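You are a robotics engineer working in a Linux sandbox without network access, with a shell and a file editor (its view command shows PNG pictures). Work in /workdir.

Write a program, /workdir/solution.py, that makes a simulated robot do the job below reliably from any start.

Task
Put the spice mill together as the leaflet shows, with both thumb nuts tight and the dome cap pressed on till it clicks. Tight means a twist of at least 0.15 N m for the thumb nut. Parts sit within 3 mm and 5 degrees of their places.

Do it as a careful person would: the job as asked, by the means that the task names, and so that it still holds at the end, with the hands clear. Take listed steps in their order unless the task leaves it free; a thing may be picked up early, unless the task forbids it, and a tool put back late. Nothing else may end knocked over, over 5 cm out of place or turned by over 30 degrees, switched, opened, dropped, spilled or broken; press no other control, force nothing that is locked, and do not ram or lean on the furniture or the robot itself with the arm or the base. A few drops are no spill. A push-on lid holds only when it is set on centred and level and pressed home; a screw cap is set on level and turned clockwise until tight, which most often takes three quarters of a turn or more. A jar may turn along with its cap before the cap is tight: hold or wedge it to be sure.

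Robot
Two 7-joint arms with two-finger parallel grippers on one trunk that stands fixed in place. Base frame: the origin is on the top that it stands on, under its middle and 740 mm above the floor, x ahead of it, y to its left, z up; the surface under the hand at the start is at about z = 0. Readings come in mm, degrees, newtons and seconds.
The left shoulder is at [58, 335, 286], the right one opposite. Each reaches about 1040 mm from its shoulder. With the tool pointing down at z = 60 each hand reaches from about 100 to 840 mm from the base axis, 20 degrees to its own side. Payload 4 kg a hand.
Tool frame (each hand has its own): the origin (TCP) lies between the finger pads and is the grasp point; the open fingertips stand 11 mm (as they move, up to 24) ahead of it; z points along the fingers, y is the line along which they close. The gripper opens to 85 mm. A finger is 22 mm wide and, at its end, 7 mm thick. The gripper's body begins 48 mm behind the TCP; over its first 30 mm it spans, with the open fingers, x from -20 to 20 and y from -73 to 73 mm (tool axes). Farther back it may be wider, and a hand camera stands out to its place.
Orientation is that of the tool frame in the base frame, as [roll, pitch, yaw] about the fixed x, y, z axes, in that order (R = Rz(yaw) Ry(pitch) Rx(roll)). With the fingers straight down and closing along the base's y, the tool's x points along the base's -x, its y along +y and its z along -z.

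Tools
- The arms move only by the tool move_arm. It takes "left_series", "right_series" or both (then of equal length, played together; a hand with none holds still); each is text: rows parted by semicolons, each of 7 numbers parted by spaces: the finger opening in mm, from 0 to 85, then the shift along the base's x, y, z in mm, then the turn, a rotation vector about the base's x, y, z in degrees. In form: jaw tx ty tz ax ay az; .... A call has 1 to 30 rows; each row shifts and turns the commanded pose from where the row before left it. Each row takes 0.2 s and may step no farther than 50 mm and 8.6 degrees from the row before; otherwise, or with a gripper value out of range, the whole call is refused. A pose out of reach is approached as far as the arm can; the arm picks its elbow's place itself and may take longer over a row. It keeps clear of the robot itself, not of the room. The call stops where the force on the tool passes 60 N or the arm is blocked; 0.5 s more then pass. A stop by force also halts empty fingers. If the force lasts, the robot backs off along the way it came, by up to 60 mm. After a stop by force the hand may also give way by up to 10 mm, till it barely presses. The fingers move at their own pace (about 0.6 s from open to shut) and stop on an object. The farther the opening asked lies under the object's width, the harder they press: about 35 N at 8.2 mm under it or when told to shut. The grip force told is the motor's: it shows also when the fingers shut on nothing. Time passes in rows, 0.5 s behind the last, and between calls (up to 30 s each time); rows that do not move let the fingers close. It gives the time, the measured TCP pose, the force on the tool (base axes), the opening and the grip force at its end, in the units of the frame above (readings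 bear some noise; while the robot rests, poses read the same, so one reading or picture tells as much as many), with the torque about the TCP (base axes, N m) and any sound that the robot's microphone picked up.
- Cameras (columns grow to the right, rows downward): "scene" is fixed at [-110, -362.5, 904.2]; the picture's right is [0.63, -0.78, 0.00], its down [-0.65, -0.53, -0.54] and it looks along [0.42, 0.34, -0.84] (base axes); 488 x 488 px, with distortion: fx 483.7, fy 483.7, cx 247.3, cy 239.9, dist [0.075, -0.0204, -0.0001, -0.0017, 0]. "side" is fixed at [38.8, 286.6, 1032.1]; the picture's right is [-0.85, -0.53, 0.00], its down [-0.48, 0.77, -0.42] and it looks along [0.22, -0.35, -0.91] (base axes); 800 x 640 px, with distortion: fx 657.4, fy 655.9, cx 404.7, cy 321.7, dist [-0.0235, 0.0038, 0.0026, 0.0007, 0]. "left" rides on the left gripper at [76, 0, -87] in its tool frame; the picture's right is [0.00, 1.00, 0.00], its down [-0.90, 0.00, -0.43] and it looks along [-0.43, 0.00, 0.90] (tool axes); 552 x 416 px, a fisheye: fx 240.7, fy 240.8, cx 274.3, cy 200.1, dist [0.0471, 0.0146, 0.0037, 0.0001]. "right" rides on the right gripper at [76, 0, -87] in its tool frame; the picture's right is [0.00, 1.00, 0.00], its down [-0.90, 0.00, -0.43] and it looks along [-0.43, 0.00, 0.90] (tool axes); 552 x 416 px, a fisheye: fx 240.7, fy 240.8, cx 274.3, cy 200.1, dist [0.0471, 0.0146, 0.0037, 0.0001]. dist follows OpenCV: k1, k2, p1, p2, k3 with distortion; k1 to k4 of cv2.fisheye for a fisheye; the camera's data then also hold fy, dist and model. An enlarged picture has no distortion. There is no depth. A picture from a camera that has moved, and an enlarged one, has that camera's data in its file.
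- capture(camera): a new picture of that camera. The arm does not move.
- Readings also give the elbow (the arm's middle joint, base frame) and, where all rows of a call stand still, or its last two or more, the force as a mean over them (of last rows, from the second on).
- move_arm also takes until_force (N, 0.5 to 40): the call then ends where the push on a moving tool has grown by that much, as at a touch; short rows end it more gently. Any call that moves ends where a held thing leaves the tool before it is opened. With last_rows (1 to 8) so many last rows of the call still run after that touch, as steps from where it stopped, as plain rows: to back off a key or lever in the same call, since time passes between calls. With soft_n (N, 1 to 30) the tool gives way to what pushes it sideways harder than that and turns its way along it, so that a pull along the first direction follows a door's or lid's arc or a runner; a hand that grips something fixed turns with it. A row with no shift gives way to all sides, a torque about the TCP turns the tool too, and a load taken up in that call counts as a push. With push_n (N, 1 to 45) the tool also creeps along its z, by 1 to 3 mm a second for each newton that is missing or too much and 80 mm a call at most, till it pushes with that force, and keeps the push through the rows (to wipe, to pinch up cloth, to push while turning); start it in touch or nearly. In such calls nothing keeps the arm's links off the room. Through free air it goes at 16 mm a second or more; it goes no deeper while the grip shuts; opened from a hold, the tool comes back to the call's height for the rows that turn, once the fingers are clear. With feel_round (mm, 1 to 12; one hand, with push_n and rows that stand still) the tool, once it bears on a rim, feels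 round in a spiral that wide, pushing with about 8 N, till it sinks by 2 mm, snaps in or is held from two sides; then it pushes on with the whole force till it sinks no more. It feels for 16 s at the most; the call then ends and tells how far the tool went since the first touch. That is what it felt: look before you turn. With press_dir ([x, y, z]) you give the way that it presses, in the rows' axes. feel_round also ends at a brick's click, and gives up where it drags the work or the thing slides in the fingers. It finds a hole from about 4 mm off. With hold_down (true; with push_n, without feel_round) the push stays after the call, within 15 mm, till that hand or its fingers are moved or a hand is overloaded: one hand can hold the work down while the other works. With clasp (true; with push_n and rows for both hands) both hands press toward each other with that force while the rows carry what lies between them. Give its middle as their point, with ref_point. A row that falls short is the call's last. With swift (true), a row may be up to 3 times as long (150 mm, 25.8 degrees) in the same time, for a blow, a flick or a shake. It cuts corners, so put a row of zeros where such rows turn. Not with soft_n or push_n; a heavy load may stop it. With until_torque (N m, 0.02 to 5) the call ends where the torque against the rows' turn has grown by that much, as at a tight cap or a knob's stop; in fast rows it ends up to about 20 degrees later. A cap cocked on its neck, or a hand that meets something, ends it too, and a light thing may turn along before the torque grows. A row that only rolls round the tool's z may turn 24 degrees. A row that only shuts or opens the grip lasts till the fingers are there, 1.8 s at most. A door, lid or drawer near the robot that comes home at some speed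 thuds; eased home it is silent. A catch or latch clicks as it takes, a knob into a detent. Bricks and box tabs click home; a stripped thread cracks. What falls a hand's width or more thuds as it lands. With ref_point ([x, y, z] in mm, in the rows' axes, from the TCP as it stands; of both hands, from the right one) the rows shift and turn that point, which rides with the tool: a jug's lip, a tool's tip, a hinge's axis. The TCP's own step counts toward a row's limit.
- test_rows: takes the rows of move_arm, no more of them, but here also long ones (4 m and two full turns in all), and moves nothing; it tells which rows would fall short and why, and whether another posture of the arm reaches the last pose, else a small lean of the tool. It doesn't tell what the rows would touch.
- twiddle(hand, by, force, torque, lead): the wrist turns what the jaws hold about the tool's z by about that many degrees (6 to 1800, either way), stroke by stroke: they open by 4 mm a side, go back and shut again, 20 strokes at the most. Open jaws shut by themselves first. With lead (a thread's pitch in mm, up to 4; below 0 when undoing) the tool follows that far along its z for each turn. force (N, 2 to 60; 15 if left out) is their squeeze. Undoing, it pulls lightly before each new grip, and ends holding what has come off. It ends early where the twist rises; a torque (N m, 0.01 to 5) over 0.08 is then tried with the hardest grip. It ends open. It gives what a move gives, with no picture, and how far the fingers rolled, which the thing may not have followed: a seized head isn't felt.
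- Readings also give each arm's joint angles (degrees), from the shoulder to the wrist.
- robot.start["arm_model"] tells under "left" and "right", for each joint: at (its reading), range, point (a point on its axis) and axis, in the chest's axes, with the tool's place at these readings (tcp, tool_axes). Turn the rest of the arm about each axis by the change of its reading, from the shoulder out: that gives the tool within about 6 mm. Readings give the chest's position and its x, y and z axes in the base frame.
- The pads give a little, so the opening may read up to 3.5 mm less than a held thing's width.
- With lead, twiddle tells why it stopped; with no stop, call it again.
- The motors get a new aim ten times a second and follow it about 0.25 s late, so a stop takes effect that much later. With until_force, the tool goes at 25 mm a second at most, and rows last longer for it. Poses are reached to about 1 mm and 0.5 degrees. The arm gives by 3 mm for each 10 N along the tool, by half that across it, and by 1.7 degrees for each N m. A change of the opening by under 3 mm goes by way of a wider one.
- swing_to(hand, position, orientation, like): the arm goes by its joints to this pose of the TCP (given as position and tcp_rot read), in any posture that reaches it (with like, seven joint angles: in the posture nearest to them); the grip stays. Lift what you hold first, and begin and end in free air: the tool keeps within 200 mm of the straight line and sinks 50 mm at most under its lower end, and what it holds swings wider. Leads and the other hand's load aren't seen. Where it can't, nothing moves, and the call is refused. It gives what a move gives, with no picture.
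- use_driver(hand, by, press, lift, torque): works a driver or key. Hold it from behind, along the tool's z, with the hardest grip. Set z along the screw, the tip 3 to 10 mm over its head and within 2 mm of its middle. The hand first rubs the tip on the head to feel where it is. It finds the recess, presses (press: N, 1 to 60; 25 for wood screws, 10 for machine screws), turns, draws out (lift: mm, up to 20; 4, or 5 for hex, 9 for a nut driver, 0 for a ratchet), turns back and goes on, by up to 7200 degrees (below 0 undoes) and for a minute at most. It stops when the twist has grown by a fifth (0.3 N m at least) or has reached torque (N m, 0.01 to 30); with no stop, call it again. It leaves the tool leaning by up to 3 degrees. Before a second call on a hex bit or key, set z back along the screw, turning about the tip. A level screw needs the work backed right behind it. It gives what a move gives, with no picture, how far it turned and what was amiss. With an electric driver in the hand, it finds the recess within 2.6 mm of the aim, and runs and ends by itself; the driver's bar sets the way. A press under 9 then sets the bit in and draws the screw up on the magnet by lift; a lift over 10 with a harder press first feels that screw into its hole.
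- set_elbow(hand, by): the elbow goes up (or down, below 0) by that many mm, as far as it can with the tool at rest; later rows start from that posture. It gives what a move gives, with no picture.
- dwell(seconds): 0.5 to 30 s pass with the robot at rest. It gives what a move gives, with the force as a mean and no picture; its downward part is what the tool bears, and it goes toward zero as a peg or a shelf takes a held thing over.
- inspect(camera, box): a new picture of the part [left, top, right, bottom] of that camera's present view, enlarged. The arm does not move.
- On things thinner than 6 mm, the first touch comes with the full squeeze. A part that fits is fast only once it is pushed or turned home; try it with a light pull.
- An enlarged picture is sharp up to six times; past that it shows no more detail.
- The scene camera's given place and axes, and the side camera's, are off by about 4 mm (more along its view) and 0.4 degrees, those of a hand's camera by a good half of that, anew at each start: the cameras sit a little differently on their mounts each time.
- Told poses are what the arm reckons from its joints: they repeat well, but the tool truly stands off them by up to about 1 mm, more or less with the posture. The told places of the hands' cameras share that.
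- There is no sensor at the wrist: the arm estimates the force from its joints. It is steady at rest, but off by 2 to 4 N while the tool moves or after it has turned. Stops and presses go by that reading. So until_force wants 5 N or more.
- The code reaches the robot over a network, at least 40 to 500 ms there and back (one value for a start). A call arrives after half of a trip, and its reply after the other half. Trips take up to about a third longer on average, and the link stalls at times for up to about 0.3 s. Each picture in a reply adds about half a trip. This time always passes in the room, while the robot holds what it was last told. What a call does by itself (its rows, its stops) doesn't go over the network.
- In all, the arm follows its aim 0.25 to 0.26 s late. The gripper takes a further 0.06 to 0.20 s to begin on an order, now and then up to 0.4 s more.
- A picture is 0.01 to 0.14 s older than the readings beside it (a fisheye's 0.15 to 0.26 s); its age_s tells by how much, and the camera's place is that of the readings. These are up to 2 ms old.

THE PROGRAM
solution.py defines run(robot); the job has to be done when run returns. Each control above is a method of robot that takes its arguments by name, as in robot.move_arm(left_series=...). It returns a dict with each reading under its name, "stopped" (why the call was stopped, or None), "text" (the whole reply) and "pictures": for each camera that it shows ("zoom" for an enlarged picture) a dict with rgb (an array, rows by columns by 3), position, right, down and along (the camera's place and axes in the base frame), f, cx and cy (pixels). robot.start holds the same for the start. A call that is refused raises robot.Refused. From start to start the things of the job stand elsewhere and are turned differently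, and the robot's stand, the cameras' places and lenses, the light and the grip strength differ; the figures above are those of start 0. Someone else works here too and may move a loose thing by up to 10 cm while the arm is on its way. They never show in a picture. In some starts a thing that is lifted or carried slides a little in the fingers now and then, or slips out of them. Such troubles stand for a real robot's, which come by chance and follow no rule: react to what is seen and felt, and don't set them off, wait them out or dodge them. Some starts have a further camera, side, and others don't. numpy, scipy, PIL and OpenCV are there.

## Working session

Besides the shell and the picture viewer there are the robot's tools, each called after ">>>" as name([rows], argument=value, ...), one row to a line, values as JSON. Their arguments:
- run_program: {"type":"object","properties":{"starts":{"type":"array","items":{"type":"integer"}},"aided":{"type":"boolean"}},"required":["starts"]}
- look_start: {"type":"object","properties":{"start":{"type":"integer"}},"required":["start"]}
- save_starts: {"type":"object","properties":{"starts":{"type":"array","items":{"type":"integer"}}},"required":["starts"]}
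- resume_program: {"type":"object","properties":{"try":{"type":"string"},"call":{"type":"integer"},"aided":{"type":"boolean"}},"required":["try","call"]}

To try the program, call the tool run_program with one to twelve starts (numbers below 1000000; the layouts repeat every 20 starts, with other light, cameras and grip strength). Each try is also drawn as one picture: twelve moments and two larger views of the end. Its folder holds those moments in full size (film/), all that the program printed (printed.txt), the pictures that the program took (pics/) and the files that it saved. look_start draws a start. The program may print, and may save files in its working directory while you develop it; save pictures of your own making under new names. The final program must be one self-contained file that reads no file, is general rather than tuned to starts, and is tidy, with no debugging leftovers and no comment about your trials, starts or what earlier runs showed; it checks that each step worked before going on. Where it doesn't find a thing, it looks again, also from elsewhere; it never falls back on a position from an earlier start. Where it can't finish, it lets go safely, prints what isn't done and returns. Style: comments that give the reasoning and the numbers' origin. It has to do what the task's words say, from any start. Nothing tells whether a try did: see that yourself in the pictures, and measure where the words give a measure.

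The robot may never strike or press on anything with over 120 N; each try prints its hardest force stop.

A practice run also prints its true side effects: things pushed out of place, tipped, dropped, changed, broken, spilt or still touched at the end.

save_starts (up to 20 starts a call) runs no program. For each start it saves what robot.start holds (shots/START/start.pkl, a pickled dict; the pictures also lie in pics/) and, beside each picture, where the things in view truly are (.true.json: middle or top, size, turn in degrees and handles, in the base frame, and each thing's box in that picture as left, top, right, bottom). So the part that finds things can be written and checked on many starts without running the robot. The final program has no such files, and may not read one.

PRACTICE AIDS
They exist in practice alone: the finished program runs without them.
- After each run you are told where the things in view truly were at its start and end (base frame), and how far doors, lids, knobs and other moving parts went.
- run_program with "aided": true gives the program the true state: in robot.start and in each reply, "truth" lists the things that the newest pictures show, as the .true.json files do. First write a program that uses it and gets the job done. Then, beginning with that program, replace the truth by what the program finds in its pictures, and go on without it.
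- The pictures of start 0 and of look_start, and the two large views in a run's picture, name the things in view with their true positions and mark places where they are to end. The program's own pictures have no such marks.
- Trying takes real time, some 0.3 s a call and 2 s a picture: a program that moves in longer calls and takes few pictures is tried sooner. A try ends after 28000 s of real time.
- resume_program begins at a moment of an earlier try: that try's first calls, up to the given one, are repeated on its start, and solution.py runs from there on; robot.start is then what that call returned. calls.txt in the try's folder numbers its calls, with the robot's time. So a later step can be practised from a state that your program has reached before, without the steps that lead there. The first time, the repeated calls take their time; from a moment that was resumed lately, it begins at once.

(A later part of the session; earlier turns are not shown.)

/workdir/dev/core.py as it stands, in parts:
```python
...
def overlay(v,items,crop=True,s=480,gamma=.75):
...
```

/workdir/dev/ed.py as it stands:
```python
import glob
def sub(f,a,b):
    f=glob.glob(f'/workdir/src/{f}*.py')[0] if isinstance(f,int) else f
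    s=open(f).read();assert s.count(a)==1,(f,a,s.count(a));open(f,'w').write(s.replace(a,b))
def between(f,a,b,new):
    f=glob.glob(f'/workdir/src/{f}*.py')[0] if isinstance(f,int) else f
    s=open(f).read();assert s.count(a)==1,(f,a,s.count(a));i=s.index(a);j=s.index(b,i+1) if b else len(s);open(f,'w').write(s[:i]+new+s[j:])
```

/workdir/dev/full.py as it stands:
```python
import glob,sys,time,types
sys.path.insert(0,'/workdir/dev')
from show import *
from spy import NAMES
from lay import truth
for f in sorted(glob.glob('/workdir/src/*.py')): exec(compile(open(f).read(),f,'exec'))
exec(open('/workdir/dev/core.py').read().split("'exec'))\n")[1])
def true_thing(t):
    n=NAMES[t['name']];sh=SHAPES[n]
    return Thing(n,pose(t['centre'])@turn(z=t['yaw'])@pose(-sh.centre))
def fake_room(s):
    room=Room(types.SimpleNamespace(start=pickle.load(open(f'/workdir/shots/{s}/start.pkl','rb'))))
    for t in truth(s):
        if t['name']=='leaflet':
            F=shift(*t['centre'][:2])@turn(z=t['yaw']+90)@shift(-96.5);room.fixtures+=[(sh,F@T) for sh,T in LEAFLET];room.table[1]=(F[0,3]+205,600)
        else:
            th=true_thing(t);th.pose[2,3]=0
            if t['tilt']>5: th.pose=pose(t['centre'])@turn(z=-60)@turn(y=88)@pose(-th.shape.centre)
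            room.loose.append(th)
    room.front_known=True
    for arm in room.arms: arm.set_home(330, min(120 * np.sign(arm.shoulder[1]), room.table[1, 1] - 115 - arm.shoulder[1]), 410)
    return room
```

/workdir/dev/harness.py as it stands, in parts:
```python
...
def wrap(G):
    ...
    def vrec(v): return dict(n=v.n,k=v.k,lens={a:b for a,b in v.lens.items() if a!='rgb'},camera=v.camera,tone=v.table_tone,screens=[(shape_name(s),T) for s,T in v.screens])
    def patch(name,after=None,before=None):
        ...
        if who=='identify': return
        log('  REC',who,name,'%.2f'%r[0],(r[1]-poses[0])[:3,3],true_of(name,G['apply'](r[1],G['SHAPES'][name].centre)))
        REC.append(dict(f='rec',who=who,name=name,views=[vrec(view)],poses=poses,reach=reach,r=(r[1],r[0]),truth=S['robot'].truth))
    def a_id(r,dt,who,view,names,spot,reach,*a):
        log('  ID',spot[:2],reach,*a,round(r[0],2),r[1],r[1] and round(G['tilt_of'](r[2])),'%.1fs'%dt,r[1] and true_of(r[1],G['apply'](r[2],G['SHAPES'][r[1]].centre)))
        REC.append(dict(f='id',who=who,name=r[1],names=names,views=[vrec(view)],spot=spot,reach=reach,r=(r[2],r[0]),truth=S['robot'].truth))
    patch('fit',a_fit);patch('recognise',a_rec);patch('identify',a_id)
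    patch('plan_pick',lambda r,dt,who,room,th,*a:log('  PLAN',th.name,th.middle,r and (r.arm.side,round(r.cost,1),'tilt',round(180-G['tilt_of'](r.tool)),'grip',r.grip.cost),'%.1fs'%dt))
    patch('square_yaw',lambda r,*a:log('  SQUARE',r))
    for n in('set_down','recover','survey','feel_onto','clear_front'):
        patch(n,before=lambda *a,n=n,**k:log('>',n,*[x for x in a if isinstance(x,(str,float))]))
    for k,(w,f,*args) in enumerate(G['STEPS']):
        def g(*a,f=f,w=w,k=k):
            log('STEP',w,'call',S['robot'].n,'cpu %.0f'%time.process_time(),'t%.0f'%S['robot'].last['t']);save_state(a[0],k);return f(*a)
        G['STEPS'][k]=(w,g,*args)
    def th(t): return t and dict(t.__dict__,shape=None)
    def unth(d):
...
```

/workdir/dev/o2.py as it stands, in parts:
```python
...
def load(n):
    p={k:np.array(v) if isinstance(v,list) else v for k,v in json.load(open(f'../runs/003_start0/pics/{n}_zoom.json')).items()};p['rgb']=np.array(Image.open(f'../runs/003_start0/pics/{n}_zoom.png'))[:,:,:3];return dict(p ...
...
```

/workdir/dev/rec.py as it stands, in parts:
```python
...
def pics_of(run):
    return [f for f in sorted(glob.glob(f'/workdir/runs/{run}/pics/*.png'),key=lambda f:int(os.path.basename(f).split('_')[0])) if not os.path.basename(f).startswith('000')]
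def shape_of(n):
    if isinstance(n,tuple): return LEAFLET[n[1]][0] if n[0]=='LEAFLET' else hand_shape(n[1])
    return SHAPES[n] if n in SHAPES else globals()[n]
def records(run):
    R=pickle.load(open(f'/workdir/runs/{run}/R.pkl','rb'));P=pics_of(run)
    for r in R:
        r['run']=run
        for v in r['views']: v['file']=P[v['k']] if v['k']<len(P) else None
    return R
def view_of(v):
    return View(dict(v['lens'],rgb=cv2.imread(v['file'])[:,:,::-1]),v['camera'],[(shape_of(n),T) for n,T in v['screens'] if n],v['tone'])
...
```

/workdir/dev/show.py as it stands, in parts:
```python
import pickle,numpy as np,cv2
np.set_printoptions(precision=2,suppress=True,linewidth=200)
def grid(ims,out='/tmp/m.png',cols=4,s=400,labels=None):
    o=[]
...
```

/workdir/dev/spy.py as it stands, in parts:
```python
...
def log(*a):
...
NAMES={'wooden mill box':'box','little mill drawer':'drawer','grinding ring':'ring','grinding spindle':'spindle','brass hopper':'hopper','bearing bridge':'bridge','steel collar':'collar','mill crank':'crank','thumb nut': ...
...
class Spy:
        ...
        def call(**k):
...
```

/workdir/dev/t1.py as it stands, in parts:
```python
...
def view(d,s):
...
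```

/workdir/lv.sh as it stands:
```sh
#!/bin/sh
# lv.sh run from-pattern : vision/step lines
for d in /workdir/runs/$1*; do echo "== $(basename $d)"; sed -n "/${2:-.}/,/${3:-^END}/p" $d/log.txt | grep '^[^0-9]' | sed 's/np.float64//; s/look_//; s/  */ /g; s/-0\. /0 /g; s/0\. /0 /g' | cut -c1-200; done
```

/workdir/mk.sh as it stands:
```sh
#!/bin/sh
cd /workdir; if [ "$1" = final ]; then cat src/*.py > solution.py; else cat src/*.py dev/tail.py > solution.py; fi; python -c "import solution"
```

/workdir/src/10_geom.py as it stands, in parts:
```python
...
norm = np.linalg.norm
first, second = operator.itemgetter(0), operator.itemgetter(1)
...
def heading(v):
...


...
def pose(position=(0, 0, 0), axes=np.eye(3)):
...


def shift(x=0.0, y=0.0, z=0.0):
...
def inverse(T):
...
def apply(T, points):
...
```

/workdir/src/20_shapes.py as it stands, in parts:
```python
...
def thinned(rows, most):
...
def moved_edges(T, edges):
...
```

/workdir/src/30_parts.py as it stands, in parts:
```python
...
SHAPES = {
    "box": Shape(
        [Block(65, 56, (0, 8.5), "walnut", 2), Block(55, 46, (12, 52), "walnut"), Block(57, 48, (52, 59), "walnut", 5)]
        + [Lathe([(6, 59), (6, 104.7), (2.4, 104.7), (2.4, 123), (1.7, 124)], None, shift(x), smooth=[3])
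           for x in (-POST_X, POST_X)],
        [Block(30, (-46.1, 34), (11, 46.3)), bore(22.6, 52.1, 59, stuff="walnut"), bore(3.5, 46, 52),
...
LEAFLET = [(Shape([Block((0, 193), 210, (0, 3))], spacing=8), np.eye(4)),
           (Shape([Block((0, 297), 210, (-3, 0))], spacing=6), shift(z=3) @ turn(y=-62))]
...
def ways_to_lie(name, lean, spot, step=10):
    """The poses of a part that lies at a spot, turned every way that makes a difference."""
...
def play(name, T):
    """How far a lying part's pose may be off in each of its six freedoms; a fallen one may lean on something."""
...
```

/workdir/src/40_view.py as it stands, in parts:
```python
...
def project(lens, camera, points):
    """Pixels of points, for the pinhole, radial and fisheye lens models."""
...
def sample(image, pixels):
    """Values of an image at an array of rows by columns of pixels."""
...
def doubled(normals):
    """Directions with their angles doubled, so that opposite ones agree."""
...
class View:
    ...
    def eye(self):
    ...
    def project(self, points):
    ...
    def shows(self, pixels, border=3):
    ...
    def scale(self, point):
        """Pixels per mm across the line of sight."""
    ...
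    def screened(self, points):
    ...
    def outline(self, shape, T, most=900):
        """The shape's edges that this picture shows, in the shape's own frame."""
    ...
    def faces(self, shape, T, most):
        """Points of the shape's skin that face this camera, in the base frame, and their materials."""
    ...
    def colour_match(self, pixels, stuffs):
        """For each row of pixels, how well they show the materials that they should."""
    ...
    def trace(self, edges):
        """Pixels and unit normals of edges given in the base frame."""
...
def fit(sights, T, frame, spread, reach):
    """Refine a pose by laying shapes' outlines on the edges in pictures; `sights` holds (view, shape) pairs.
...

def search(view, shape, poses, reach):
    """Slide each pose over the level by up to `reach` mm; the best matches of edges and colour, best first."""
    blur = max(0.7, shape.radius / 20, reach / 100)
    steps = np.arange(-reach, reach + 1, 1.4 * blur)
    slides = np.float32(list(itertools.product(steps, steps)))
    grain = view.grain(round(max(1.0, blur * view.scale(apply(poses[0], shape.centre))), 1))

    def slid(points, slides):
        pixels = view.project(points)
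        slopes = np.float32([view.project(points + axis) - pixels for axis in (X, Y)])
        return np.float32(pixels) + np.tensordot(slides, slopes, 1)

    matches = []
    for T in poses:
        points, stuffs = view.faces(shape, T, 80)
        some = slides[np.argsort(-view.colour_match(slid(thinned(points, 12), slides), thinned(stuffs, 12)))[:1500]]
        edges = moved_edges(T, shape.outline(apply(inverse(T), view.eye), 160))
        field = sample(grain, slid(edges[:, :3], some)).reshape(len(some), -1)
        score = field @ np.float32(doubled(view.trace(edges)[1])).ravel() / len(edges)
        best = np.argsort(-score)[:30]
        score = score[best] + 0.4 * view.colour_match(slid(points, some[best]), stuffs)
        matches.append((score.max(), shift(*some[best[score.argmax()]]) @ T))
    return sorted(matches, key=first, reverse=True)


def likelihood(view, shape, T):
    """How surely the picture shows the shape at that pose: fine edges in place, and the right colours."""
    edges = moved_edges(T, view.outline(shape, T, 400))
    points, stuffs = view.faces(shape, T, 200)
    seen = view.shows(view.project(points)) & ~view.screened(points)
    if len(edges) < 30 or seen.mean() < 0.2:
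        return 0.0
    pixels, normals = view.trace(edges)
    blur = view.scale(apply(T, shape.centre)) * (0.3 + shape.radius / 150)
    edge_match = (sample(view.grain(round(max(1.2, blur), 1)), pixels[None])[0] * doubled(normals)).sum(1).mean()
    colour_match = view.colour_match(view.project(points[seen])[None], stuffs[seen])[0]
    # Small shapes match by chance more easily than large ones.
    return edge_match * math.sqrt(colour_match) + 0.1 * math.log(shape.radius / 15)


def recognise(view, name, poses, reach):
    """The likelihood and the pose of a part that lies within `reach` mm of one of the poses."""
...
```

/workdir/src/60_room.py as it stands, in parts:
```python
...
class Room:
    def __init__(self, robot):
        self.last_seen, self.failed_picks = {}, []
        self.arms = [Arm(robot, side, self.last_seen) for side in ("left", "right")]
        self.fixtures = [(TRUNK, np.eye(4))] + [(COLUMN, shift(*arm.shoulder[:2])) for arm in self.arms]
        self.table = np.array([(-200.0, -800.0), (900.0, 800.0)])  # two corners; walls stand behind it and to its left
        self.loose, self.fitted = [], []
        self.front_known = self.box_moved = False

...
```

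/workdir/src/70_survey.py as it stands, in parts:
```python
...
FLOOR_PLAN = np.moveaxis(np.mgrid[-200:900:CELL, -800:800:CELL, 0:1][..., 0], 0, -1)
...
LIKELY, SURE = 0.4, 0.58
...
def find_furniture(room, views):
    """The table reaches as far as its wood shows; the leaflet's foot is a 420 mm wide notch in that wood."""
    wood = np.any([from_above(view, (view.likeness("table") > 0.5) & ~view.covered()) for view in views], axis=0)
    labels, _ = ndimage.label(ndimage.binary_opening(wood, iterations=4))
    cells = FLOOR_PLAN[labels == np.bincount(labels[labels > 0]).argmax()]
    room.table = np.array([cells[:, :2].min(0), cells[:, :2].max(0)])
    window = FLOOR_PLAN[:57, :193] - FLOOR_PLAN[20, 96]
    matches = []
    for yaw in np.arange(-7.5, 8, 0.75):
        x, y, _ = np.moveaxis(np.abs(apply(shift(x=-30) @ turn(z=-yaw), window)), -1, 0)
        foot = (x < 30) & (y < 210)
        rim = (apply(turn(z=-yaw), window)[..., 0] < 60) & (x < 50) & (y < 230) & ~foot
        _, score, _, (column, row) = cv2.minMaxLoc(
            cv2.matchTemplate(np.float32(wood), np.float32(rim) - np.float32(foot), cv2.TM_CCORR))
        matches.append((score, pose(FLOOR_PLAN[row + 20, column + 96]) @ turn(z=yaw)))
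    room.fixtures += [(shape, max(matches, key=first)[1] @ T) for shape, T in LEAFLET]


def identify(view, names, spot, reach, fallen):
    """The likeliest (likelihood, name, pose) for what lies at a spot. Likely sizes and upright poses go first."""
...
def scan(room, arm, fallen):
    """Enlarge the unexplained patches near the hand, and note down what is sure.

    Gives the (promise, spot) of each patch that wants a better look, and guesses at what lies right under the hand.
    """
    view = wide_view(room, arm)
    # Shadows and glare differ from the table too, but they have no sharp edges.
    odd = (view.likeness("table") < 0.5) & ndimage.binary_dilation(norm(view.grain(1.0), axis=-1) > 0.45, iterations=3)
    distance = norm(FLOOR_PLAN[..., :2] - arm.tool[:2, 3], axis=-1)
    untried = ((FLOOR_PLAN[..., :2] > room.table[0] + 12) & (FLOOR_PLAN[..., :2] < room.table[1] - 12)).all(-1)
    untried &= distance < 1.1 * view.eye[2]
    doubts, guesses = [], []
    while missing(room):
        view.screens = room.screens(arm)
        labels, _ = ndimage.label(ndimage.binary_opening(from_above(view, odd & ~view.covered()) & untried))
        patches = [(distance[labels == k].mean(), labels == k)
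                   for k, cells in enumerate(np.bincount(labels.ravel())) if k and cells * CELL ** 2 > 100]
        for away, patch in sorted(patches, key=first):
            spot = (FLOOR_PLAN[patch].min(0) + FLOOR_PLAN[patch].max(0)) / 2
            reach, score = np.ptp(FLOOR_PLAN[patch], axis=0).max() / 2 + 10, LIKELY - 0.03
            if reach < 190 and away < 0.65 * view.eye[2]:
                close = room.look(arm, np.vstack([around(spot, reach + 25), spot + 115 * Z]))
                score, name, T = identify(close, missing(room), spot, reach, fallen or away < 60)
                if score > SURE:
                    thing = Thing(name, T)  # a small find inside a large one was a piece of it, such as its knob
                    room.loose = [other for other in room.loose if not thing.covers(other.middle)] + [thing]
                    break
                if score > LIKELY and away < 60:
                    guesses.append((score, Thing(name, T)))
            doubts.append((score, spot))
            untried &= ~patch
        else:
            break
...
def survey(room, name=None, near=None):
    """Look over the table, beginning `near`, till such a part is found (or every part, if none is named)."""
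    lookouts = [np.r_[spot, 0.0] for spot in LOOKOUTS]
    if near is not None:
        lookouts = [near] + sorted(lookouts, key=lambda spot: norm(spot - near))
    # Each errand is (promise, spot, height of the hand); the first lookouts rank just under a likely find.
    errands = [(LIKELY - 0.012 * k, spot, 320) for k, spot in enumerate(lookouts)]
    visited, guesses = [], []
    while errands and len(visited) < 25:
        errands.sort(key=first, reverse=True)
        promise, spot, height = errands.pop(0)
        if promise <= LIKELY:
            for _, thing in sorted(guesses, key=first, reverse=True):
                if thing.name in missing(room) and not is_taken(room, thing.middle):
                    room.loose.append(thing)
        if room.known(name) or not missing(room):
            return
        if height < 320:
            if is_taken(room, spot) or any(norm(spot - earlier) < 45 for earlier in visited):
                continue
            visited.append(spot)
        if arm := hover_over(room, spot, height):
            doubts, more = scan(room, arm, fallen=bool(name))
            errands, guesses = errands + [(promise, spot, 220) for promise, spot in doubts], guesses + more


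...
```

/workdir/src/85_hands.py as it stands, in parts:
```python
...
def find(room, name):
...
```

```bash
cd /workdir/dev && cat > idv.py <<'EOF'
# idv.py run:call[:name] ... shows the picture of an identify/recognise with the TRUE pose overlaid (green) and the found (magenta)
from rec import *
ims=[];lab=[]
for a in sys.argv[1:]:
    run,n,name=a.split(':');r=[r for r in records(run) if r['views'][0]['n']==int(n)][-1];v=view_of(r['views'][0])
    p=r['spot'] if 'spot' in r else r['r'][0][:3,3]
    t=min([x for x in r['truth'] if NAMES.get(x['name'])==name],key=lambda x:norm(x['centre']-p));th=true_thing(t)
    if th.pose[2,3]<2: th.pose[2,3]=0
    sc,T=recognise(v,name,[th.pose],1)
    edges=moved_edges(T,v.outline(th.shape,T,400));pts,st=v.faces(th.shape,T,200);seen=v.shows(v.project(pts))&~v.screened(pts)
    print(a,'true score %.2f'%sc,'edges',len(edges),'seen %.2f'%seen.mean(),'colour %.2f'%v.colour_match(v.project(pts[seen])[None],st[seen])[0],'tone',(np.median(sample(v.tone,v.project(pts)[None])[0],0)-v.table_tone).round(2))
    ims.append(overlay(v,[(th.shape,T)]+([(SHAPES[r['name']],r['r'][0])] if r['name'] else []),crop=False));lab.append(a[4:])
grid(ims,s=480,labels=lab,cols=min(4,len(ims)))
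EOF
cd ..; grep -B1 -E "ID \[(117.5 220|346.25 275|343.75 277| 306.25 -102)" runs/022*/log.txt | grep inspect | cut -c1-40
```

```text
runs/022_start0/log.txt-36 inspect {'cam
runs/022_start0/log.txt-39 inspect {'cam
runs/022_start0/log.txt-63 inspect {'cam
runs/022_start7/log.txt-41 inspect {'cam
```

```bash
cd /workdir/dev && python idv.py 022_start0:36:collar 022_start0:39:spindle 022_start0:63:spindle 022_start7:41:ring
```

```text
022_start0:36:collar true score 0.47 edges 262 seen 1.00 colour 0.40 tone [-0.08 -0.01  0.02]
022_start0:39:spindle true score 0.62 edges 285 seen 1.00 colour 0.60 tone [-0.47 -0.03  0.05]
022_start0:63:spindle true score 0.69 edges 284 seen 1.00 colour 0.58 tone [-0.42 -0.03  0.05]
022_start7:41:ring true score 0.71 edges 257 seen 1.00 colour 0.60 tone [-0.19 -0.04  0.1 ]
```

View /tmp/m.png

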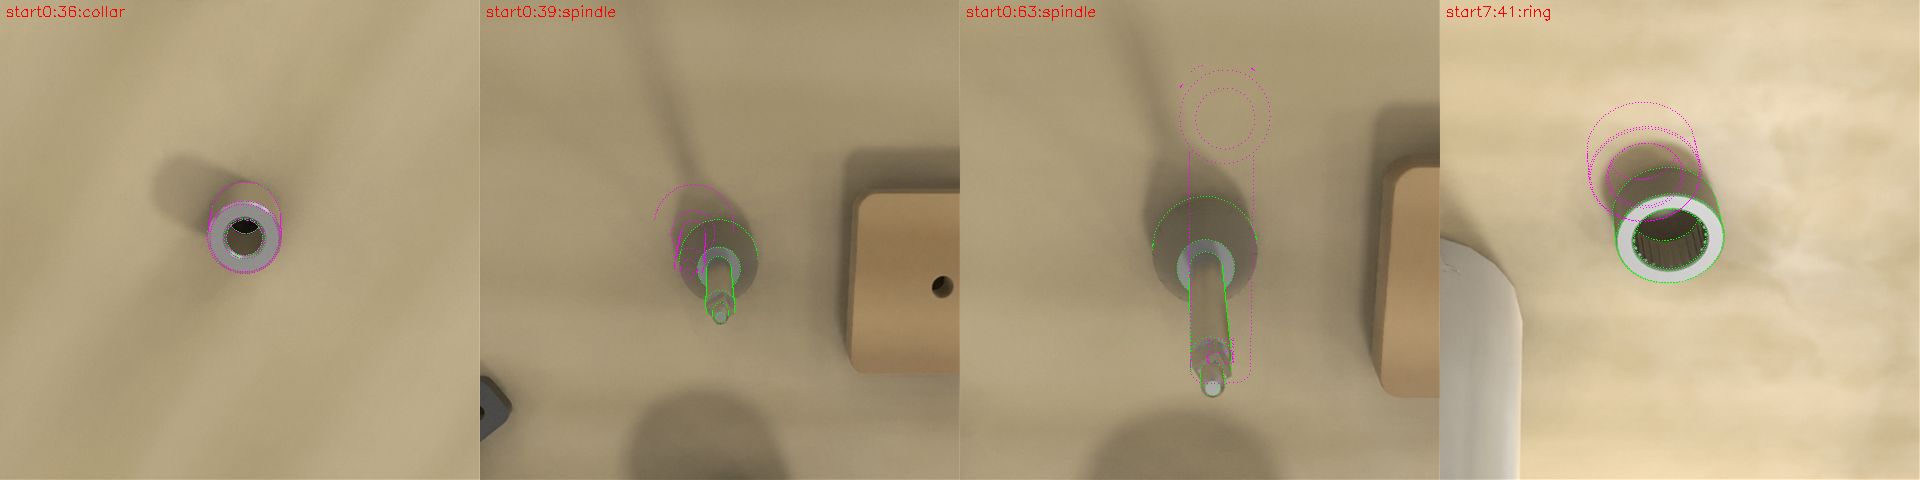

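```bash
cd /workdir/dev && cat > /tmp/v.py <<'EOF'
import sys;sys.path.insert(0,'/workdir/dev')
from rec import *
for a in '022_start0:39:spindle 022_start0:63:spindle 022_start7:41:ring'.split():
    run,n,name=a.split(':');r=[r for r in records(run) if r['views'][0]['n']==int(n)][-1];v=view_of(r['views'][0])
    t=[x for x in r['truth'] if NAMES.get(x['name'])==name][0];sh=SHAPES[name]
    for spot,reach in((r['spot'],r['reach']),(t['centre']*(1,1,0),0),(t['centre']*(1,1,0),4)):
        s,T=search(v,sh,ways_to_lie(name,(0,0,0),spot),reach)[0]
        U,f=fit([(v,sh)],T,pose(apply(T,sh.centre)),play(name,T),1+sh.radius/12)
        print(name,reach,round(s,2),(T[:3,3]-t['centre'])[:2].round(1),'fit',(U[:3,3]-t['centre'])[:2].round(1),round(f,2),round(likelihood(v,sh,U),2))
EOF
python /tmp/v.py
```

```text
Traceback (most recent call last):
  File "/tmp/v.py", line 6, in <module>
    for spot,reach in((r['spot'],r['reach']),(t['centre']*(1,1,0),0),(t['centre']*(1,1,0),4)):
                                              ~~~~~~~~~~~^~~~~~~~
TypeError: can't multiply sequence by non-int of type 'tuple'
```

```bash
cd /workdir/dev && sed -i "s/t\['centre'\]\*(1,1,0)/np.array(t['centre'])*(1,1,0)/g" /tmp/v.py && python /tmp/v.py
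```

```text
spindle 20.0 0.36 [ 9.5 13. ] fit [11.   8.6] 0.21 0.2
spindle 0 0.25 [0. 0.] fit [-0.1  0.2] 0.81 0.52
spindle 4 0.25 [-0.2 -0.2] fit [-0.1  0.2] 0.81 0.52
spindle 20.0 0.49 [-0.6  0.4] fit [-0.5  0.4] 0.81 0.59
spindle 0 0.48 [0. 0.] fit [-0.5  0.4] 0.81 0.59
spindle 4 0.47 [-0.2 -0.2] fit [-0.5  0.4] 0.81 0.59
ring 52.5 0.47 [33.4 12.2] fit [31.2 11.6] 0.2 0.13
ring 0 1.07 [0. 0.] fit [0.5 0.2] 0.87 0.61
ring 4 1.02 [ 1.  -0.7] fit [0.5 0.2] 0.87 0.61
```

```bash
cd /workdir/dev && cat > /tmp/v.py <<'EOF'
import sys;sys.path.insert(0,'/workdir/dev')
from rec import *
ims=[]
for run in('019_start0','022_start0','022_start7'):
    S=pickle.load(open(f'/workdir/runs/{run}/S.pkl','rb'));d=S[min(S)]
    T=d['fixtures'][3][1];print(run,T[:3,3],heading(T[:3,0]),d['room']['table'])
for run,x in(('022_start0',563.75),('022_start7',561.25)):
    r=[r for r in records(run) if r['f']=='id' and r['spot'][0]==x][-1];v=view_of(r['views'][0])
    v.screens=[];ims.append(overlay(v,[(shape_of(n),T) for n,T in r['views'][0]['screens'][3:5]],crop=False))
P=pics_of('022_start0');ims+=[cv2.imread(P[k])[:,:,::-1] for k in(4,8)]
grid(ims,s=480,cols=4,labels='abcd')
EOF
python /tmp/v.py; python - <<'EOF'
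import json,glob
for t in json.load(open(sorted(glob.glob('/workdir/shots/0/pics/*scene*.true.json'))[0])):
    if 'leaf' in str(t): print(t)
EOF
```

```text
019_start0 [ 690.  -337.5    0. ] 0.0 [[-130.  -567.5]
 [ 690.   647.5]]
022_start0 [ 690.  -337.5    0. ] 0.0 [[-127.5 -570. ]
 [ 692.5  647.5]]
022_start7 [735. 355.   0.] 0.0 [[ -70.  -627.5]
 [ 740.   597.5]]
```

View /tmp/m.png

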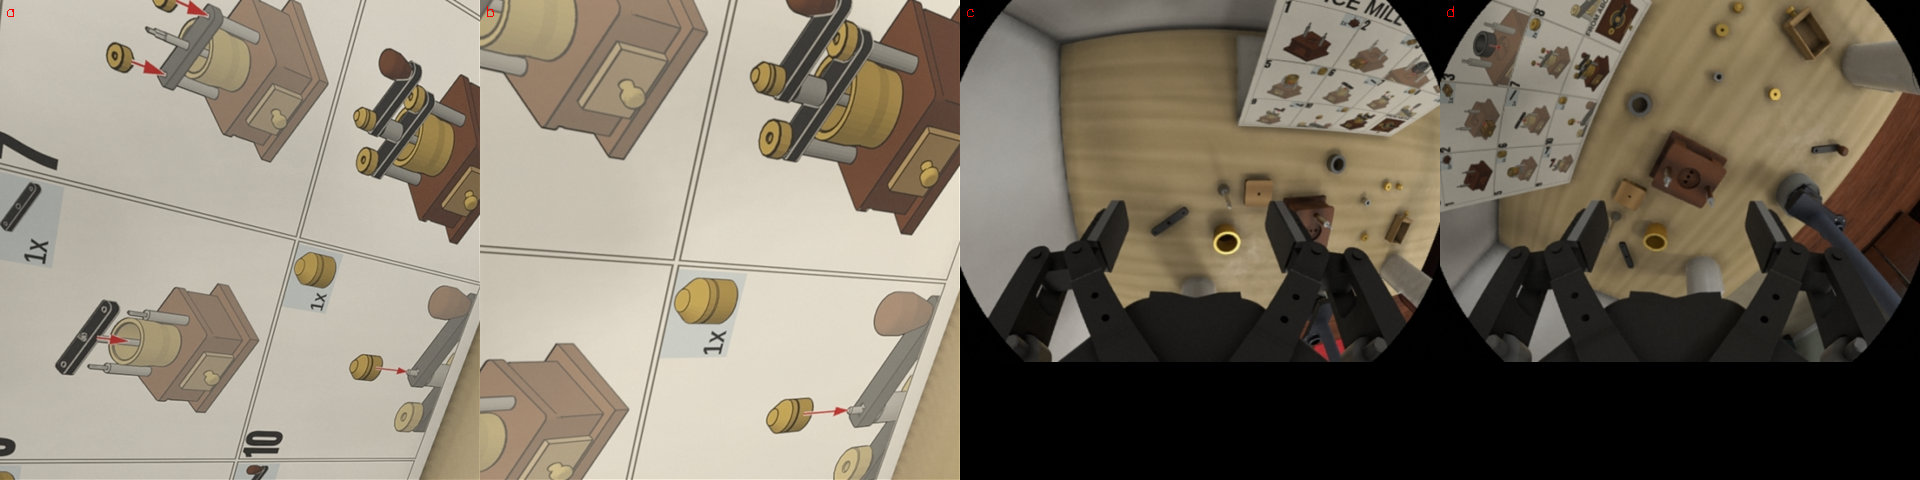

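```bash
cd /workdir && cat > /tmp/e.py <<'EOF'
import sys;sys.path.insert(0,'/workdir/dev')
from ed import *
between(40,"def search(","def likelihood",'''def search(view, shape, poses, reach):
    """Slide each pose over the level by up to `reach` mm; the best matches of edges and colour, best first."""
    breadth = norm((apply(poses[0], shape.hull) - apply(poses[0], shape.centre))[:, :2], axis=1).max()
    blur = max(0.7, breadth / 20, reach / 100)
    steps = np.arange(-reach, reach + 1, 1.4 * blur)
    grid = np.float32(list(itertools.product(steps, steps)))
    grain = view.grain(round(max(1.0, blur * view.scale(apply(poses[0], shape.centre))), 1))

    def slid(points, slides):
        pixels = view.project(points)
        slopes = np.float32([view.project(points + axis) - pixels for axis in (X, Y)])
        return np.float32(pixels) + np.tensordot(slides, slopes, 1)

    def scores(edges, points, stuffs, slides):
        field = sample(grain, slid(edges[:, :3], slides)).reshape(len(slides), -1)
        return (field @ np.float32(doubled(view.trace(edges)[1])).ravel() / len(edges)
                + 0.4 * view.colour_match(slid(points, slides), stuffs))

    matches = []
    for T in poses:
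        points, stuffs = view.faces(shape, T, 80)
        edges = moved_edges(T, shape.outline(apply(inverse(T), view.eye), 160))
        slides = grid[np.argsort(-scores(thinned(edges, 24), thinned(points, 10), thinned(stuffs, 10), grid))[:400]]
        score = scores(edges, points, stuffs, slides)
        for _ in range(3):
            best = slides[score.argmax()]
            matches.append((score.max(), shift(*best) @ T))
            score[norm(slides - best, axis=1) < 5 * blur] = -np.inf
    return sorted((match for match in matches if match[0] > -np.inf), key=first, reverse=True)


''')
sub(40,"    if len(edges) < 30 or seen.mean() < 0.2:","    if len(edges) < 30 or seen.mean() < (0.15 if shape is SHAPES[\"box\"] else 0.4):")
sub(70,"    window = FLOOR_PLAN[:57","    wood = wood[FLOOR_PLAN[:, 0, 0] < room.table[1, 0] - 50]  # its back edge is no notch\n    window = FLOOR_PLAN[:57")
sub(70,"    room.fixtures += [(shape, max(matches, key=first)[1] @ T) for shape, T in LEAFLET]\n","""    room.leaflet = max(matches, key=first)[1]
    room.fixtures += [(shape, room.leaflet @ T) for shape, T in LEAFLET]


def on_table(room, points):
    \"\"\"Whether points lie on the table and off the leaflet, whose drawings look like the parts.\"\"\"
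    x, y, _ = np.moveaxis(apply(inverse(room.leaflet), points), -1, 0)
    within = (points[..., :2] > room.table[0] + 10) & (points[..., :2] < room.table[1] - 10)
    return within.all(-1) & ((x < -4) | (np.abs(y) > 214))
""")
sub(60,"        self.loose, self.fitted = [], []\n","        self.leaflet, self.loose, self.fitted = None, [], []\n")
sub(70,"""    untried = ((FLOOR_PLAN[..., :2] > room.table[0] + 12) & (FLOOR_PLAN[..., :2] < room.table[1] - 12)).all(-1)
    untried &= distance < 1.1 * view.eye[2]
""","    untried = on_table(room, FLOOR_PLAN) & (distance < 1.1 * view.eye[2])\n")
sub(70,"                if score > SURE:\n                    thing","                score *= bool(name) and on_table(room, apply(T, SHAPES[name].centre))\n                if score > SURE:\n                    thing")
sub(70,"""    # Each errand is (promise, spot, height of the hand); the first lookouts rank just under a likely find.
    errands = [(LIKELY - 0.012 * k, spot, 320) for k, spot in enumerate(lookouts)]
""","""    # Each errand is (promise, spot, height of the hand). The first lookouts rank just under a likely find. Guesses
    # are believed once every doubtful patch has been looked at; the other lookouts come after that.
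    errands = [(LIKELY * (k < (1 if name else 3)) - 0.001 * k, spot, 320) for k, spot in enumerate(lookouts)]
""")
sub(70,"        if promise <= LIKELY:","        if promise < 0:")
h='/workdir/dev/harness.py'
sub(h,"    patch('square_yaw'","""    def a_ff(r,dt,who,room,views):
        t=[x for x in (S['robot'].start.get('truth') or []) if x['name']=='leaflet']
        log('  LEAFLET',G['apply'](room.leaflet,[96.5,0,0])[:2],'%.1f'%G['heading'](room.leaflet[:3,0]),t and (t[0]['centre'][:2],t[0]['yaw']+90),room.table.ravel())
        REC.append(dict(f='ff',who=who,name=None,views=[vrec(v) for v in views],truth=S['robot'].truth))
    patch('find_furniture',a_ff)
    patch('square_yaw'""")
sub('/workdir/dev/full.py',"room.fixtures+=","room.leaflet=F;room.fixtures+=")
EOF
python /tmp/e.py; ./mk.sh; cd dev; cat > idt.py <<'EOF'
# re-run the recorded identify calls; list those where a true part lies near the spot
from rec import *
t0=time.time();bad=n=0
for run in sys.argv[1:]:
    for r in records(run):
        if r['f']!='id': continue
        near=[t for t in r['truth'] if NAMES.get(t['name']) in r['names'] and np.abs(np.array(t['centre'][:2])-r['spot'][:2]).max()<r['reach']]
        if not near: continue
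        s,name,T=identify(view_of(r['views'][0]),r['names'],r['spot'],r['reach'],any(t['tilt']>5 for t in near));n+=1
        ok=name and any(NAMES[t['name']]==name and norm(apply(T,SHAPES[name].centre)-t['centre'])<5 for t in near)
        if not ok or s<SURE: print(run,r['views'][0]['n'],[NAMES[t['name']] for t in near],'->',name,round(s,2),ok,'was',r['name'],round(r['r'][1],2))
print(n,'%.0fs'%(time.time()-t0))
EOF
python idt.py 022_start0 022_start7 019_start0 018_start18 018_start7
```

```text
022_start0 26 ['collar'] -> collar 0.5 True was collar 0.5
022_start0 36 ['collar'] -> collar 0.48 True was collar 0.48
022_start7 26 ['collar'] -> collar 0.57 True was collar 0.57
022_start7 35 ['collar'] -> collar 0.48 True was collar 0.48
019_start0 27 ['collar'] -> collar 0.49 True was collar 0.49
019_start0 38 ['collar'] -> collar 0.48 True was collar 0.48
018_start18 229 ['box'] -> box 0.48 False was box 0.48
018_start18 233 ['box'] -> box 0.48 False was box 0.41
018_start18 266 ['box'] -> box 0.49 False was box 0.49
018_start7 27 ['collar'] -> collar 0.57 True was collar 0.57
018_start7 37 ['collar'] -> collar 0.49 True was collar 0.49
75 60s
```

>>> run_program(starts=[7,0], aided=true)

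```text
start 7: the program ran to its end; ended at 1100 s after 397 calls; force stops 0; side effects: none; picture: runs/023_start7/film.png
truly, at the start (base frame, mm): wooden mill box middle [297.0, 27.0, 62.0], turned 8.0 degrees; little mill drawer middle [291.0, -133.0, 18.0], turned -88.0 degrees; grinding ring middle [117.0, 224.0, 10.0], turned -24.0 degrees; grinding spindle middle [242.0, 134.0, 54.0], turned 151.0 degrees; brass hopper middle [265.0, 252.0, 22.0], turned 76.0 degrees; bearing bridge middle [534.0, 270.0, 5.0], turned -156.0 degrees; steel collar middle [408.0, -71.0, 11.0], turned 77.0 degrees; mill crank middle [451.0, -146.0, 19.0], turned -121.0 degrees; thumb nut middle [431.0, -424.0, 7.0], turned 111.0 degrees; thumb nut middle [317.0, -235.0, 7.0], turned 154.0 degrees; dome cap middle [224.0, -229.0, 9.0], turned 95.0 degrees; spindle holder middle [390.0, 150.0, 8.0], turned -90.0 degrees; leaflet middle [608.0, -24.0, 133.0], turned -87.0 degrees
truly, at the end (base frame, mm): wooden mill box middle [297.0, 29.0, 62.0], turned 7.0 degrees; little mill drawer middle [298.0, 10.0, 30.0], turned 7.0 degrees; grinding ring middle [297.0, 30.0, 62.0], turned 33.0 degrees; grinding spindle middle [297.0, 29.0, 100.0], turned 99.0 degrees; brass hopper middle [297.0, 30.0, 82.0], turned 48.0 degrees; bearing bridge middle [296.0, 29.0, 109.0], turned -172.0 degrees; steel collar middle [297.0, 29.0, 125.0], turned 79.0 degrees; mill crank middle [332.0, 35.0, 152.0], turned 9.0 degrees; thumb nut middle [338.0, 35.0, 121.0], turned 134.0 degrees; thumb nut middle [255.0, 24.0, 121.0], turned 155.0 degrees; dome cap middle [297.0, 29.0, 156.0], turned 177.0 degrees
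Trying to press the dome cap home: the cap didn't click.
Trying to press the dome cap home: the cap didn't click.
Trying to press the dome cap home: the cap didn't click.
Not done: press the dome cap home

start 0: the program ran to its end; ended at 1532 s after 774 calls; force stops 0; side effects: mill crank is still touched; picture: runs/023_start0/film.png
truly, at the start (base frame, mm): wooden mill box middle [262.0, 78.0, 62.0], turned 2.0 degrees; little mill drawer middle [218.0, -286.0, 18.0], turned 75.0 degrees; grinding ring middle [407.0, 9.0, 10.0], turned -85.0 degrees; grinding spindle middle [347.0, 276.0, 54.0], turned 31.0 degrees; brass hopper middle [237.0, 269.0, 22.0], turned 103.0 degrees; bearing bridge middle [269.0, 397.0, 5.0], turned 127.0 degrees; steel collar middle [309.0, -108.0, 11.0], turned 176.0 degrees; mill crank middle [3.0, -130.0, 19.0], turned -142.0 degrees; thumb nut middle [196.0, -145.0, 7.0], turned -150.0 degrees; thumb nut middle [348.0, -186.0, 7.0], turned -176.0 degrees; dome cap middle [345.0, -242.0, 9.0], turned -140.0 degrees; leaflet middle [579.0, 40.0, 133.0], turned -90.0 degrees; spindle holder middle [340.0, 200.0, 8.0], turned -90.0 degrees
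truly, at the end (base frame, mm): wooden mill box middle [262.0, 78.0, 62.0], turned 2.0 degrees; little mill drawer middle [263.0, 58.0, 30.0], turned 2.0 degrees; grinding ring middle [262.0, 78.0, 62.0], turned -89.0 degrees; grinding spindle middle [263.0, 77.0, 100.0], turned -14.0 degrees; brass hopper middle [262.0, 79.0, 82.0], turned 75.0 degrees; bearing bridge middle [263.0, 78.0, 109.0], turned -179.0 degrees; steel collar middle [262.0, 78.0, 125.0], turned -152.0 degrees; mill crank middle [391.0, 450.0, 405.0], turned 20.0 degrees; thumb nut middle [304.0, 79.0, 121.0], turned -137.0 degrees; thumb nut middle [220.0, 76.0, 121.0], turned -167.0 degrees; dome cap middle [345.0, -242.0, 9.0], turned -140.0 degrees
Trying to fit the crank: the crank doesn't go onto its seat.
Trying to fit the crank: the crank doesn't go onto its seat.
Trying to fit the crank: the crank doesn't go onto its seat.
Not done: fit the crank, put the dome cap on, press the dome cap home
```

```bash
cd /workdir; f=runs/023_start7/log.txt; grep -E "^[0-9]+ tw|check_seated nut|SQUARE" $f | sed 's/| q.*//; s/by=1800 torque=0.25 lead=0.8//' | cut -c1-400; sed -n '/STEP put the dome/,/PRINT/p' $f | grep -v inspect | sed -n '/feel_onto/,$p' | sed 's/| q.*//' | cut -c1-230; grep -E "STEP" runs/023_start0/log.txt | tail -5;  grep STEP $f | tail -9
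```

```text
  FIT check_seated nut 1 0.94 [ 0.04 -0.34 -1.19] [ 0.3  0.6 -0. ] err[ 0.2 -0.6  0.3] yaw-173 tilt0
237 tw l  t548 254.2,23.7,142 -180,0.1,77.4 F1.5,1.1,7 Mz-0.21 w33.2/0 fingers rolled: 980.0 / strokes: 6 
244 tw l  t626 253.6,24.2,140.7 -179.4,0.5,77.2 F0.5,4.1,6.4 Mz-0.22 w35.2/0 fingers rolled: 980.0 / strokes: 6 
251 tw l  t658 253.7,24,144.7 -179.8,0,177.8 F-0.4,1.5,4.5 Mz-0.16 w35.2/0 fingers rolled: 211.0 / strokes: 3 / stopped: the twist at the wrist rose to the torque asked for 
  FIT check_seated nut 1 0.92 [-0.34  0.05 -0.16] [ 0.  -0.6 -0. ] err[0.5 0.1 0.3] yaw155 tilt0
  FIT check_seated nut 1 0.99 [ 0.17  0.06 -1.48] [-0.2  0.4 -0. ] err[-0.1  0.9 -1.1] yaw159 tilt0
289 tw l  t796 337.4,34.2,141.3 -179.6,-0.2,97.7 F0.9,3.5,6.3 Mz-0.07 w35.6/0 fingers rolled: 960.0 / strokes: 6 
296 tw l  t873 337.3,35.7,143.8 179.3,-0.1,96.7 F-0.6,1.1,7.7 Mz-0.1 w35.2/0 fingers rolled: 960.0 / strokes: 6 
303 tw l  t915 338,34.3,143.2 179.9,0,-113.6 F-0.1,0.9,2.3 Mz-0.31 w35.2/0 fingers rolled: 253.0 / strokes: 4 / stopped: the twist at the wrist rose to the torque asked for 
  FIT check_seated nut 1 0.90 [-0.14 -0.22  0.38] [ 0.5 -0.4 -0. ] err[ 0.1 -0.5  0.7] yaw134 tilt0
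  FIT square_yaw SQUARE 1 0.70 [-0.16  0.26  0.04] [ 0.   0.  10.1] 
  FIT square_yaw SQUARE 1 0.69 [-0.07  0.3   0.05] [ 0.   0.  -3.9] 
  FIT square_yaw SQUARE 1 0.63 [-0.08  0.33  0.05] [-0.   0.  -8.4] 
  FIT square_yaw SQUARE 1 0.63 [0.02 0.28 0.07] [-0.   0.  -0.1] 
  FIT square_yaw SQUARE 1 0.87 [0.37 0.88 0.06] [-0.   0.  21.5] 
  FIT square_yaw SQUARE 1 0.88 [0.62 0.74 0.03] [-0.   0.   7.8] 
  SQUARE 37.79335821873238
> feel_onto
375 mo l  t1062 298,29.3,189.3 179.8,0.8,7.5 F-0.7,0,0.8 Mz0.11 w17.6/35  
376 mo l until_force=6.0 t1065 297.9,29.3,174.6 179.9,0.8,7.5 F-0.4,-0.7,0.7 Mz0.17 w17.6/35  
377 mo l  t1067 298,29.3,173.3 179.9,0.8,7.5 F0.5,-1.1,0.7 Mz0.18 w27.6/0 heard: snap 
378 mo l  t1068 298.3,29.1,199.1 179.8,0.7,7.5 F-0.3,-0.8,-2.3 Mz-0.1 w27.6/0  
  FIT look_again_at box 1 0.88 [-0.03 -0.08 -0.  ] [-0.   0.   0.1] err[ 0.1 -0.8  0.3] yaw7 tilt0
  FIT check_seated cap 1 0.83 [ 0.41 -0.41 -1.38] [-0.   0.5 -0. ] err[-0.4 -0.1 -0.6] yaw177 tilt1
STEP press the dome cap home call 380 cpu 41 t1068
381 mo l until_force=12.0 t1071 295.7,29.2,201.7 179.9,0.1,-52.6 F1,0,3.6 Mz0.04 w0/27  
  FIT look_again_at box 1 0.99 [ 0.25  0.35 -0.  ] [0.  0.  0.1] err[ 0.4 -0.4  0.3] yaw7 tilt0
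383 mo l until_force=6.0 t1073 295.9,30,192 179.9,0.1,-52.5 F-1.6,-0.2,-1.7 Mz0.03 w0/28  
384 mo l push_n=25 t1076 296.5,28.6,188.8 -180,-0.2,-52.6 F-4.8,4.4,24.9 Mz-0.06 w0/25  
385 mo l  t1078 295.7,29.8,216.5 -180,-0.3,-52.6 F-0.3,1,-3.7 Mz-0.06 w0/28  
PRINT Trying to press the dome cap home: the cap didn't click.
STEP tighten the second thumb nut call 286 cpu 37 t750
STEP fit the collar call 312 cpu 38 t952
STEP fit the crank call 336 cpu 40 t997
STEP fit the crank call 479 cpu 48 t1176
STEP fit the crank call 627 cpu 56 t1353
STEP tighten the first thumb nut call 231 cpu 30 t476
STEP put the second thumb nut on call 254 cpu 31 t660
STEP tighten the second thumb nut call 279 cpu 33 t709
STEP fit the collar call 306 cpu 35 t917
STEP fit the crank call 331 cpu 37 t968
STEP put the dome cap on call 356 cpu 39 t1016
STEP press the dome cap home call 380 cpu 41 t1068
STEP press the dome cap home call 385 cpu 41 t1078
STEP press the dome cap home call 390 cpu 41 t1086
```

```bash
cd /workdir && f=runs/023_start0/log.txt; sed -n '/STEP fit the crank/,/PRINT/p' $f | grep -v inspect | sed -n '/REC look_down_at box/,$p' | sed 's/| q.*//; s/stopped in.*FORCE.*/STOP/' | cut -c1-150 | head -26; grep SQUARE $f;  ./lv.sh 023_start7 "STEP fit the crank" "STEP put" | grep -E "SQUARE|crank"
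```

```text
  REC look_down_at box 1.15 [0.14 0.07 0.  ] err[-0.3  0.2 -0.5] yaw2 tilt0
348 mo l until_force=12.0 t1030 296.3,109.7,195.9 179.9,0.1,1.8 F-1.4,0.7,0.6 Mz-0.1 w16/35  
  FIT square_yaw SQUARE 1 0.00 [0. 0. 0.] [-0.  0. -0.] 
  FIT square_yaw SQUARE 1 0.00 [-0.  0.  0.] [-0.  0.  0.] 
  FIT square_yaw SQUARE 1 0.00 [0. 0. 0.] [-0. -0. -0.] 
  FIT square_yaw SQUARE 1 0.00 [0. 0. 0.] [0. 0. 0.] 
  FIT square_yaw SQUARE 1 0.00 [0. 0. 0.] [ 0. -0. -0.] 
  FIT square_yaw SQUARE 1 0.00 [0. 0. 0.] [0. 0. 0.] 
  SQUARE 29.99999999999997
  FIT look_in_hand crank 1 0.66 [ 0.33  0.15 -0.51] [-0.  -0.1  0.1] err[ 0.4  0.6 -0.8] yaw2 tilt0
  FIT look_in_hand crank 1 0.33 [ 0.09  0.09 -2.55] [ 0.  -0.9 -0. ] err[2.3 0.7 1.1] yaw2 tilt0
  FIT look_in_hand crank 1 0.42 [ 1.12  0.04 -0.9 ] [-0.  -2.7  0. ] err[-0.1  0.6 -0.5] yaw2 tilt0
  FIT look_in_hand crank 1 0.59 [ 1.38  0.04 -2.88] [-0.  3.  0.] err[ 1.1  0.7 -2.4] yaw2 tilt0
  FIT look_in_hand crank 1 0.50 [ 0.36  0.11 -0.67] [0.  2.9 0.1] err[ 2.   0.6 -4.7] yaw2 tilt0
  FIT look_in_hand crank 1 0.41 [-0.02  0.1  -2.63] [-0.  -3.9  0.1] err[-1.3  0.5 -2.7] yaw2 tilt0
  FIT look_in_hand crank 1 0.45 [ 0.31  0.16 -2.22] [-0.1 -1.4  0.1] err[ 0.5  0.5 -7.1] yaw2 tilt0
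  FIT look_in_hand crank 1 0.51 [-0.75  0.1  -0.27] [ 0.  -2.2  0.1] err[ 1.4  0.6 -9.2] yaw2 tilt0
  FIT look_in_hand crank 1 0.45 [ 2.19  0.06 -3.03] [ 0.1 -2.2  0.1] err[ 0.6  0.6 -6.4] yaw2 tilt0
351 mo l until_force=12.0 t1032 291.2,96.5,186.2 -180,0,31.6 F1.8,-0.5,-1 Mz0.26 w16/35  
  FIT look_again_at box 1 0.90 [-1.08 -0.02  0.  ] [-0.   0.  -0.1] err[-1.4  0.1 -0.5] yaw2 tilt0
  FIT look_again_at box 2 0.86 [0.88 0.07 0.28] [-0.  0.  0.] err[-0.5  0.2 -0.3] yaw2 tilt0
  FIT look_in_hand crank 1 0.66 [ 0.07 -0.02  0.04] [ 0.  -0.1  0.1] err[-0.5  0.5 -0.5] yaw32 tilt0
  FIT look_in_hand crank 1 0.41 [-0.63  0.34 -1.64] [ 0.  -1.  -0.2] err[0.9 1.  1. ] yaw32 tilt0
  FIT look_in_hand crank 1 0.43 [ 0.79 -0.1  -0.28] [-0.  -2.6 -0. ] err[-1.2  0.2 -0.2] yaw32 tilt0
  FIT look_in_hand crank 1 0.58 [ 0.95 -0.08 -2.13] [0.1 2.9 0. ] err[-0.2  0.8 -2.3] yaw32 tilt0
  FIT look_in_hand crank 1 0.48 [-0.19  0.03  2.58] [ 0.1 -1.   0.2] err[ 1.1  1.4 -7.3] yaw32 tilt0
  FIT square_yaw SQUARE 1 0.00 [0. 0. 0.] [-0.  0. -0.] 
  FIT square_yaw SQUARE 1 0.00 [-0.  0.  0.] [-0.  0.  0.] 
  FIT square_yaw SQUARE 1 0.00 [0. 0. 0.] [-0. -0. -0.] 
  FIT square_yaw SQUARE 1 0.00 [0. 0. 0.] [0. 0. 0.] 
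  FIT square_yaw SQUARE 1 0.00 [0. 0. 0.] [ 0. -0. -0.] 
  FIT square_yaw SQUARE 1 0.00 [0. 0. 0.] [0. 0. 0.] 
  SQUARE 29.99999999999997
  FIT square_yaw SQUARE 1 0.00 [-0. -0.  0.] [ 0. -0.  0.] 
  FIT square_yaw SQUARE 1 0.00 [-0.  0.  0.] [-0.  0.  0.] 
  FIT square_yaw SQUARE 1 0.00 [ 0. -0.  0.] [ 0.  0. -0.] 
  FIT square_yaw SQUARE 1 0.00 [0. 0. 0.] [-0. -0.  0.] 
  FIT square_yaw SQUARE 1 0.00 [0. 0. 0.] [0. 0. 0.] 
  FIT square_yaw SQUARE 1 0.00 [0. 0. 0.] [-0. -0. -0.] 
  SQUARE 29.99999999999997
  FIT square_yaw SQUARE 1 0.65 [ 0.54 -0.24 -0.03] [ 0.   0.  12.6] 
  FIT square_yaw SQUARE 1 0.77 [ 0.46 -0.36 -0.02] [0. 0. 5.] 
  FIT square_yaw SQUARE 1 0.85 [ 0.35 -0.4  -0.05] [0.  0.  0.3] 
  FIT square_yaw SQUARE 1 0.87 [ 0.18 -0.73  0.09] [ 0.   0.  -0.4] 
  FIT square_yaw SQUARE 1 0.85 [-0.04 -0.77  0.11] [ 0.  0. -8.] 
  FIT square_yaw SQUARE 1 0.52 [-0.24 -0.73  0.09] [ 0.  -0.   7.6] 
  SQUARE -0.438550134378211
STEP fit the crank call 331 cpu 37 t968
 PLAN crank [ 451.1 -145.78 19.05] ('right', (3.0), 'tilt', 0, 'grip', np.int64(0)) 0.5s
 REC down_at crank 0.87 [0.17 0.31 0 ] err[0.2 0.6 0.1] yaw-121 tilt0
 FIT again_at crank 1 0.80 [-0.03 0.41 0 ] [ 0 0 -0.2] err[0.1 1. 0 ] yaw-121 tilt0
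 FIT again_at crank 2 0.72 [-0.05 -0.2 -0.44] [0 0 -0.] err[ 0.1 0.8 -0.4] yaw-121 tilt0
 FIT square_yaw SQUARE 1 0.70 [-0.16 0.26 0.04] [ 0 0 10.1] 
 FIT square_yaw SQUARE 1 0.69 [-0.07 0.3 0.05] [ 0 0 -3.9] 
 FIT square_yaw SQUARE 1 0.63 [-0.08 0.33 0.05] [0 0 -8.4] 
 FIT square_yaw SQUARE 1 0.63 [0.02 0.28 0.07] [0 0 -0.1] 
 FIT square_yaw SQUARE 1 0.87 [0.37 0.88 0.06] [0 0 21.5] 
 FIT square_yaw SQUARE 1 0.88 [0.62 0.74 0.03] [0 0 7.8] 
 SQUARE 37.79335821873238
 FIT in_hand crank 1 0.86 [-0.6 0.05 1.64] [ 0 -1.5 -0.1] err[-0.3 0.4 -1.3] yaw7 tilt0
 FIT in_hand crank 1 0.81 [ 0.13 -0.03 -0.35] [0 0.2 0 ] err[ 0.7 0.3 -1.4] yaw45 tilt1
 FIT check_seated crank 1 0.71 [ 0.05 1.14 -4.1 ] [-0.8 2.8 2.2] err[-3.1 0.1 -0.9] yaw9 tilt9
```

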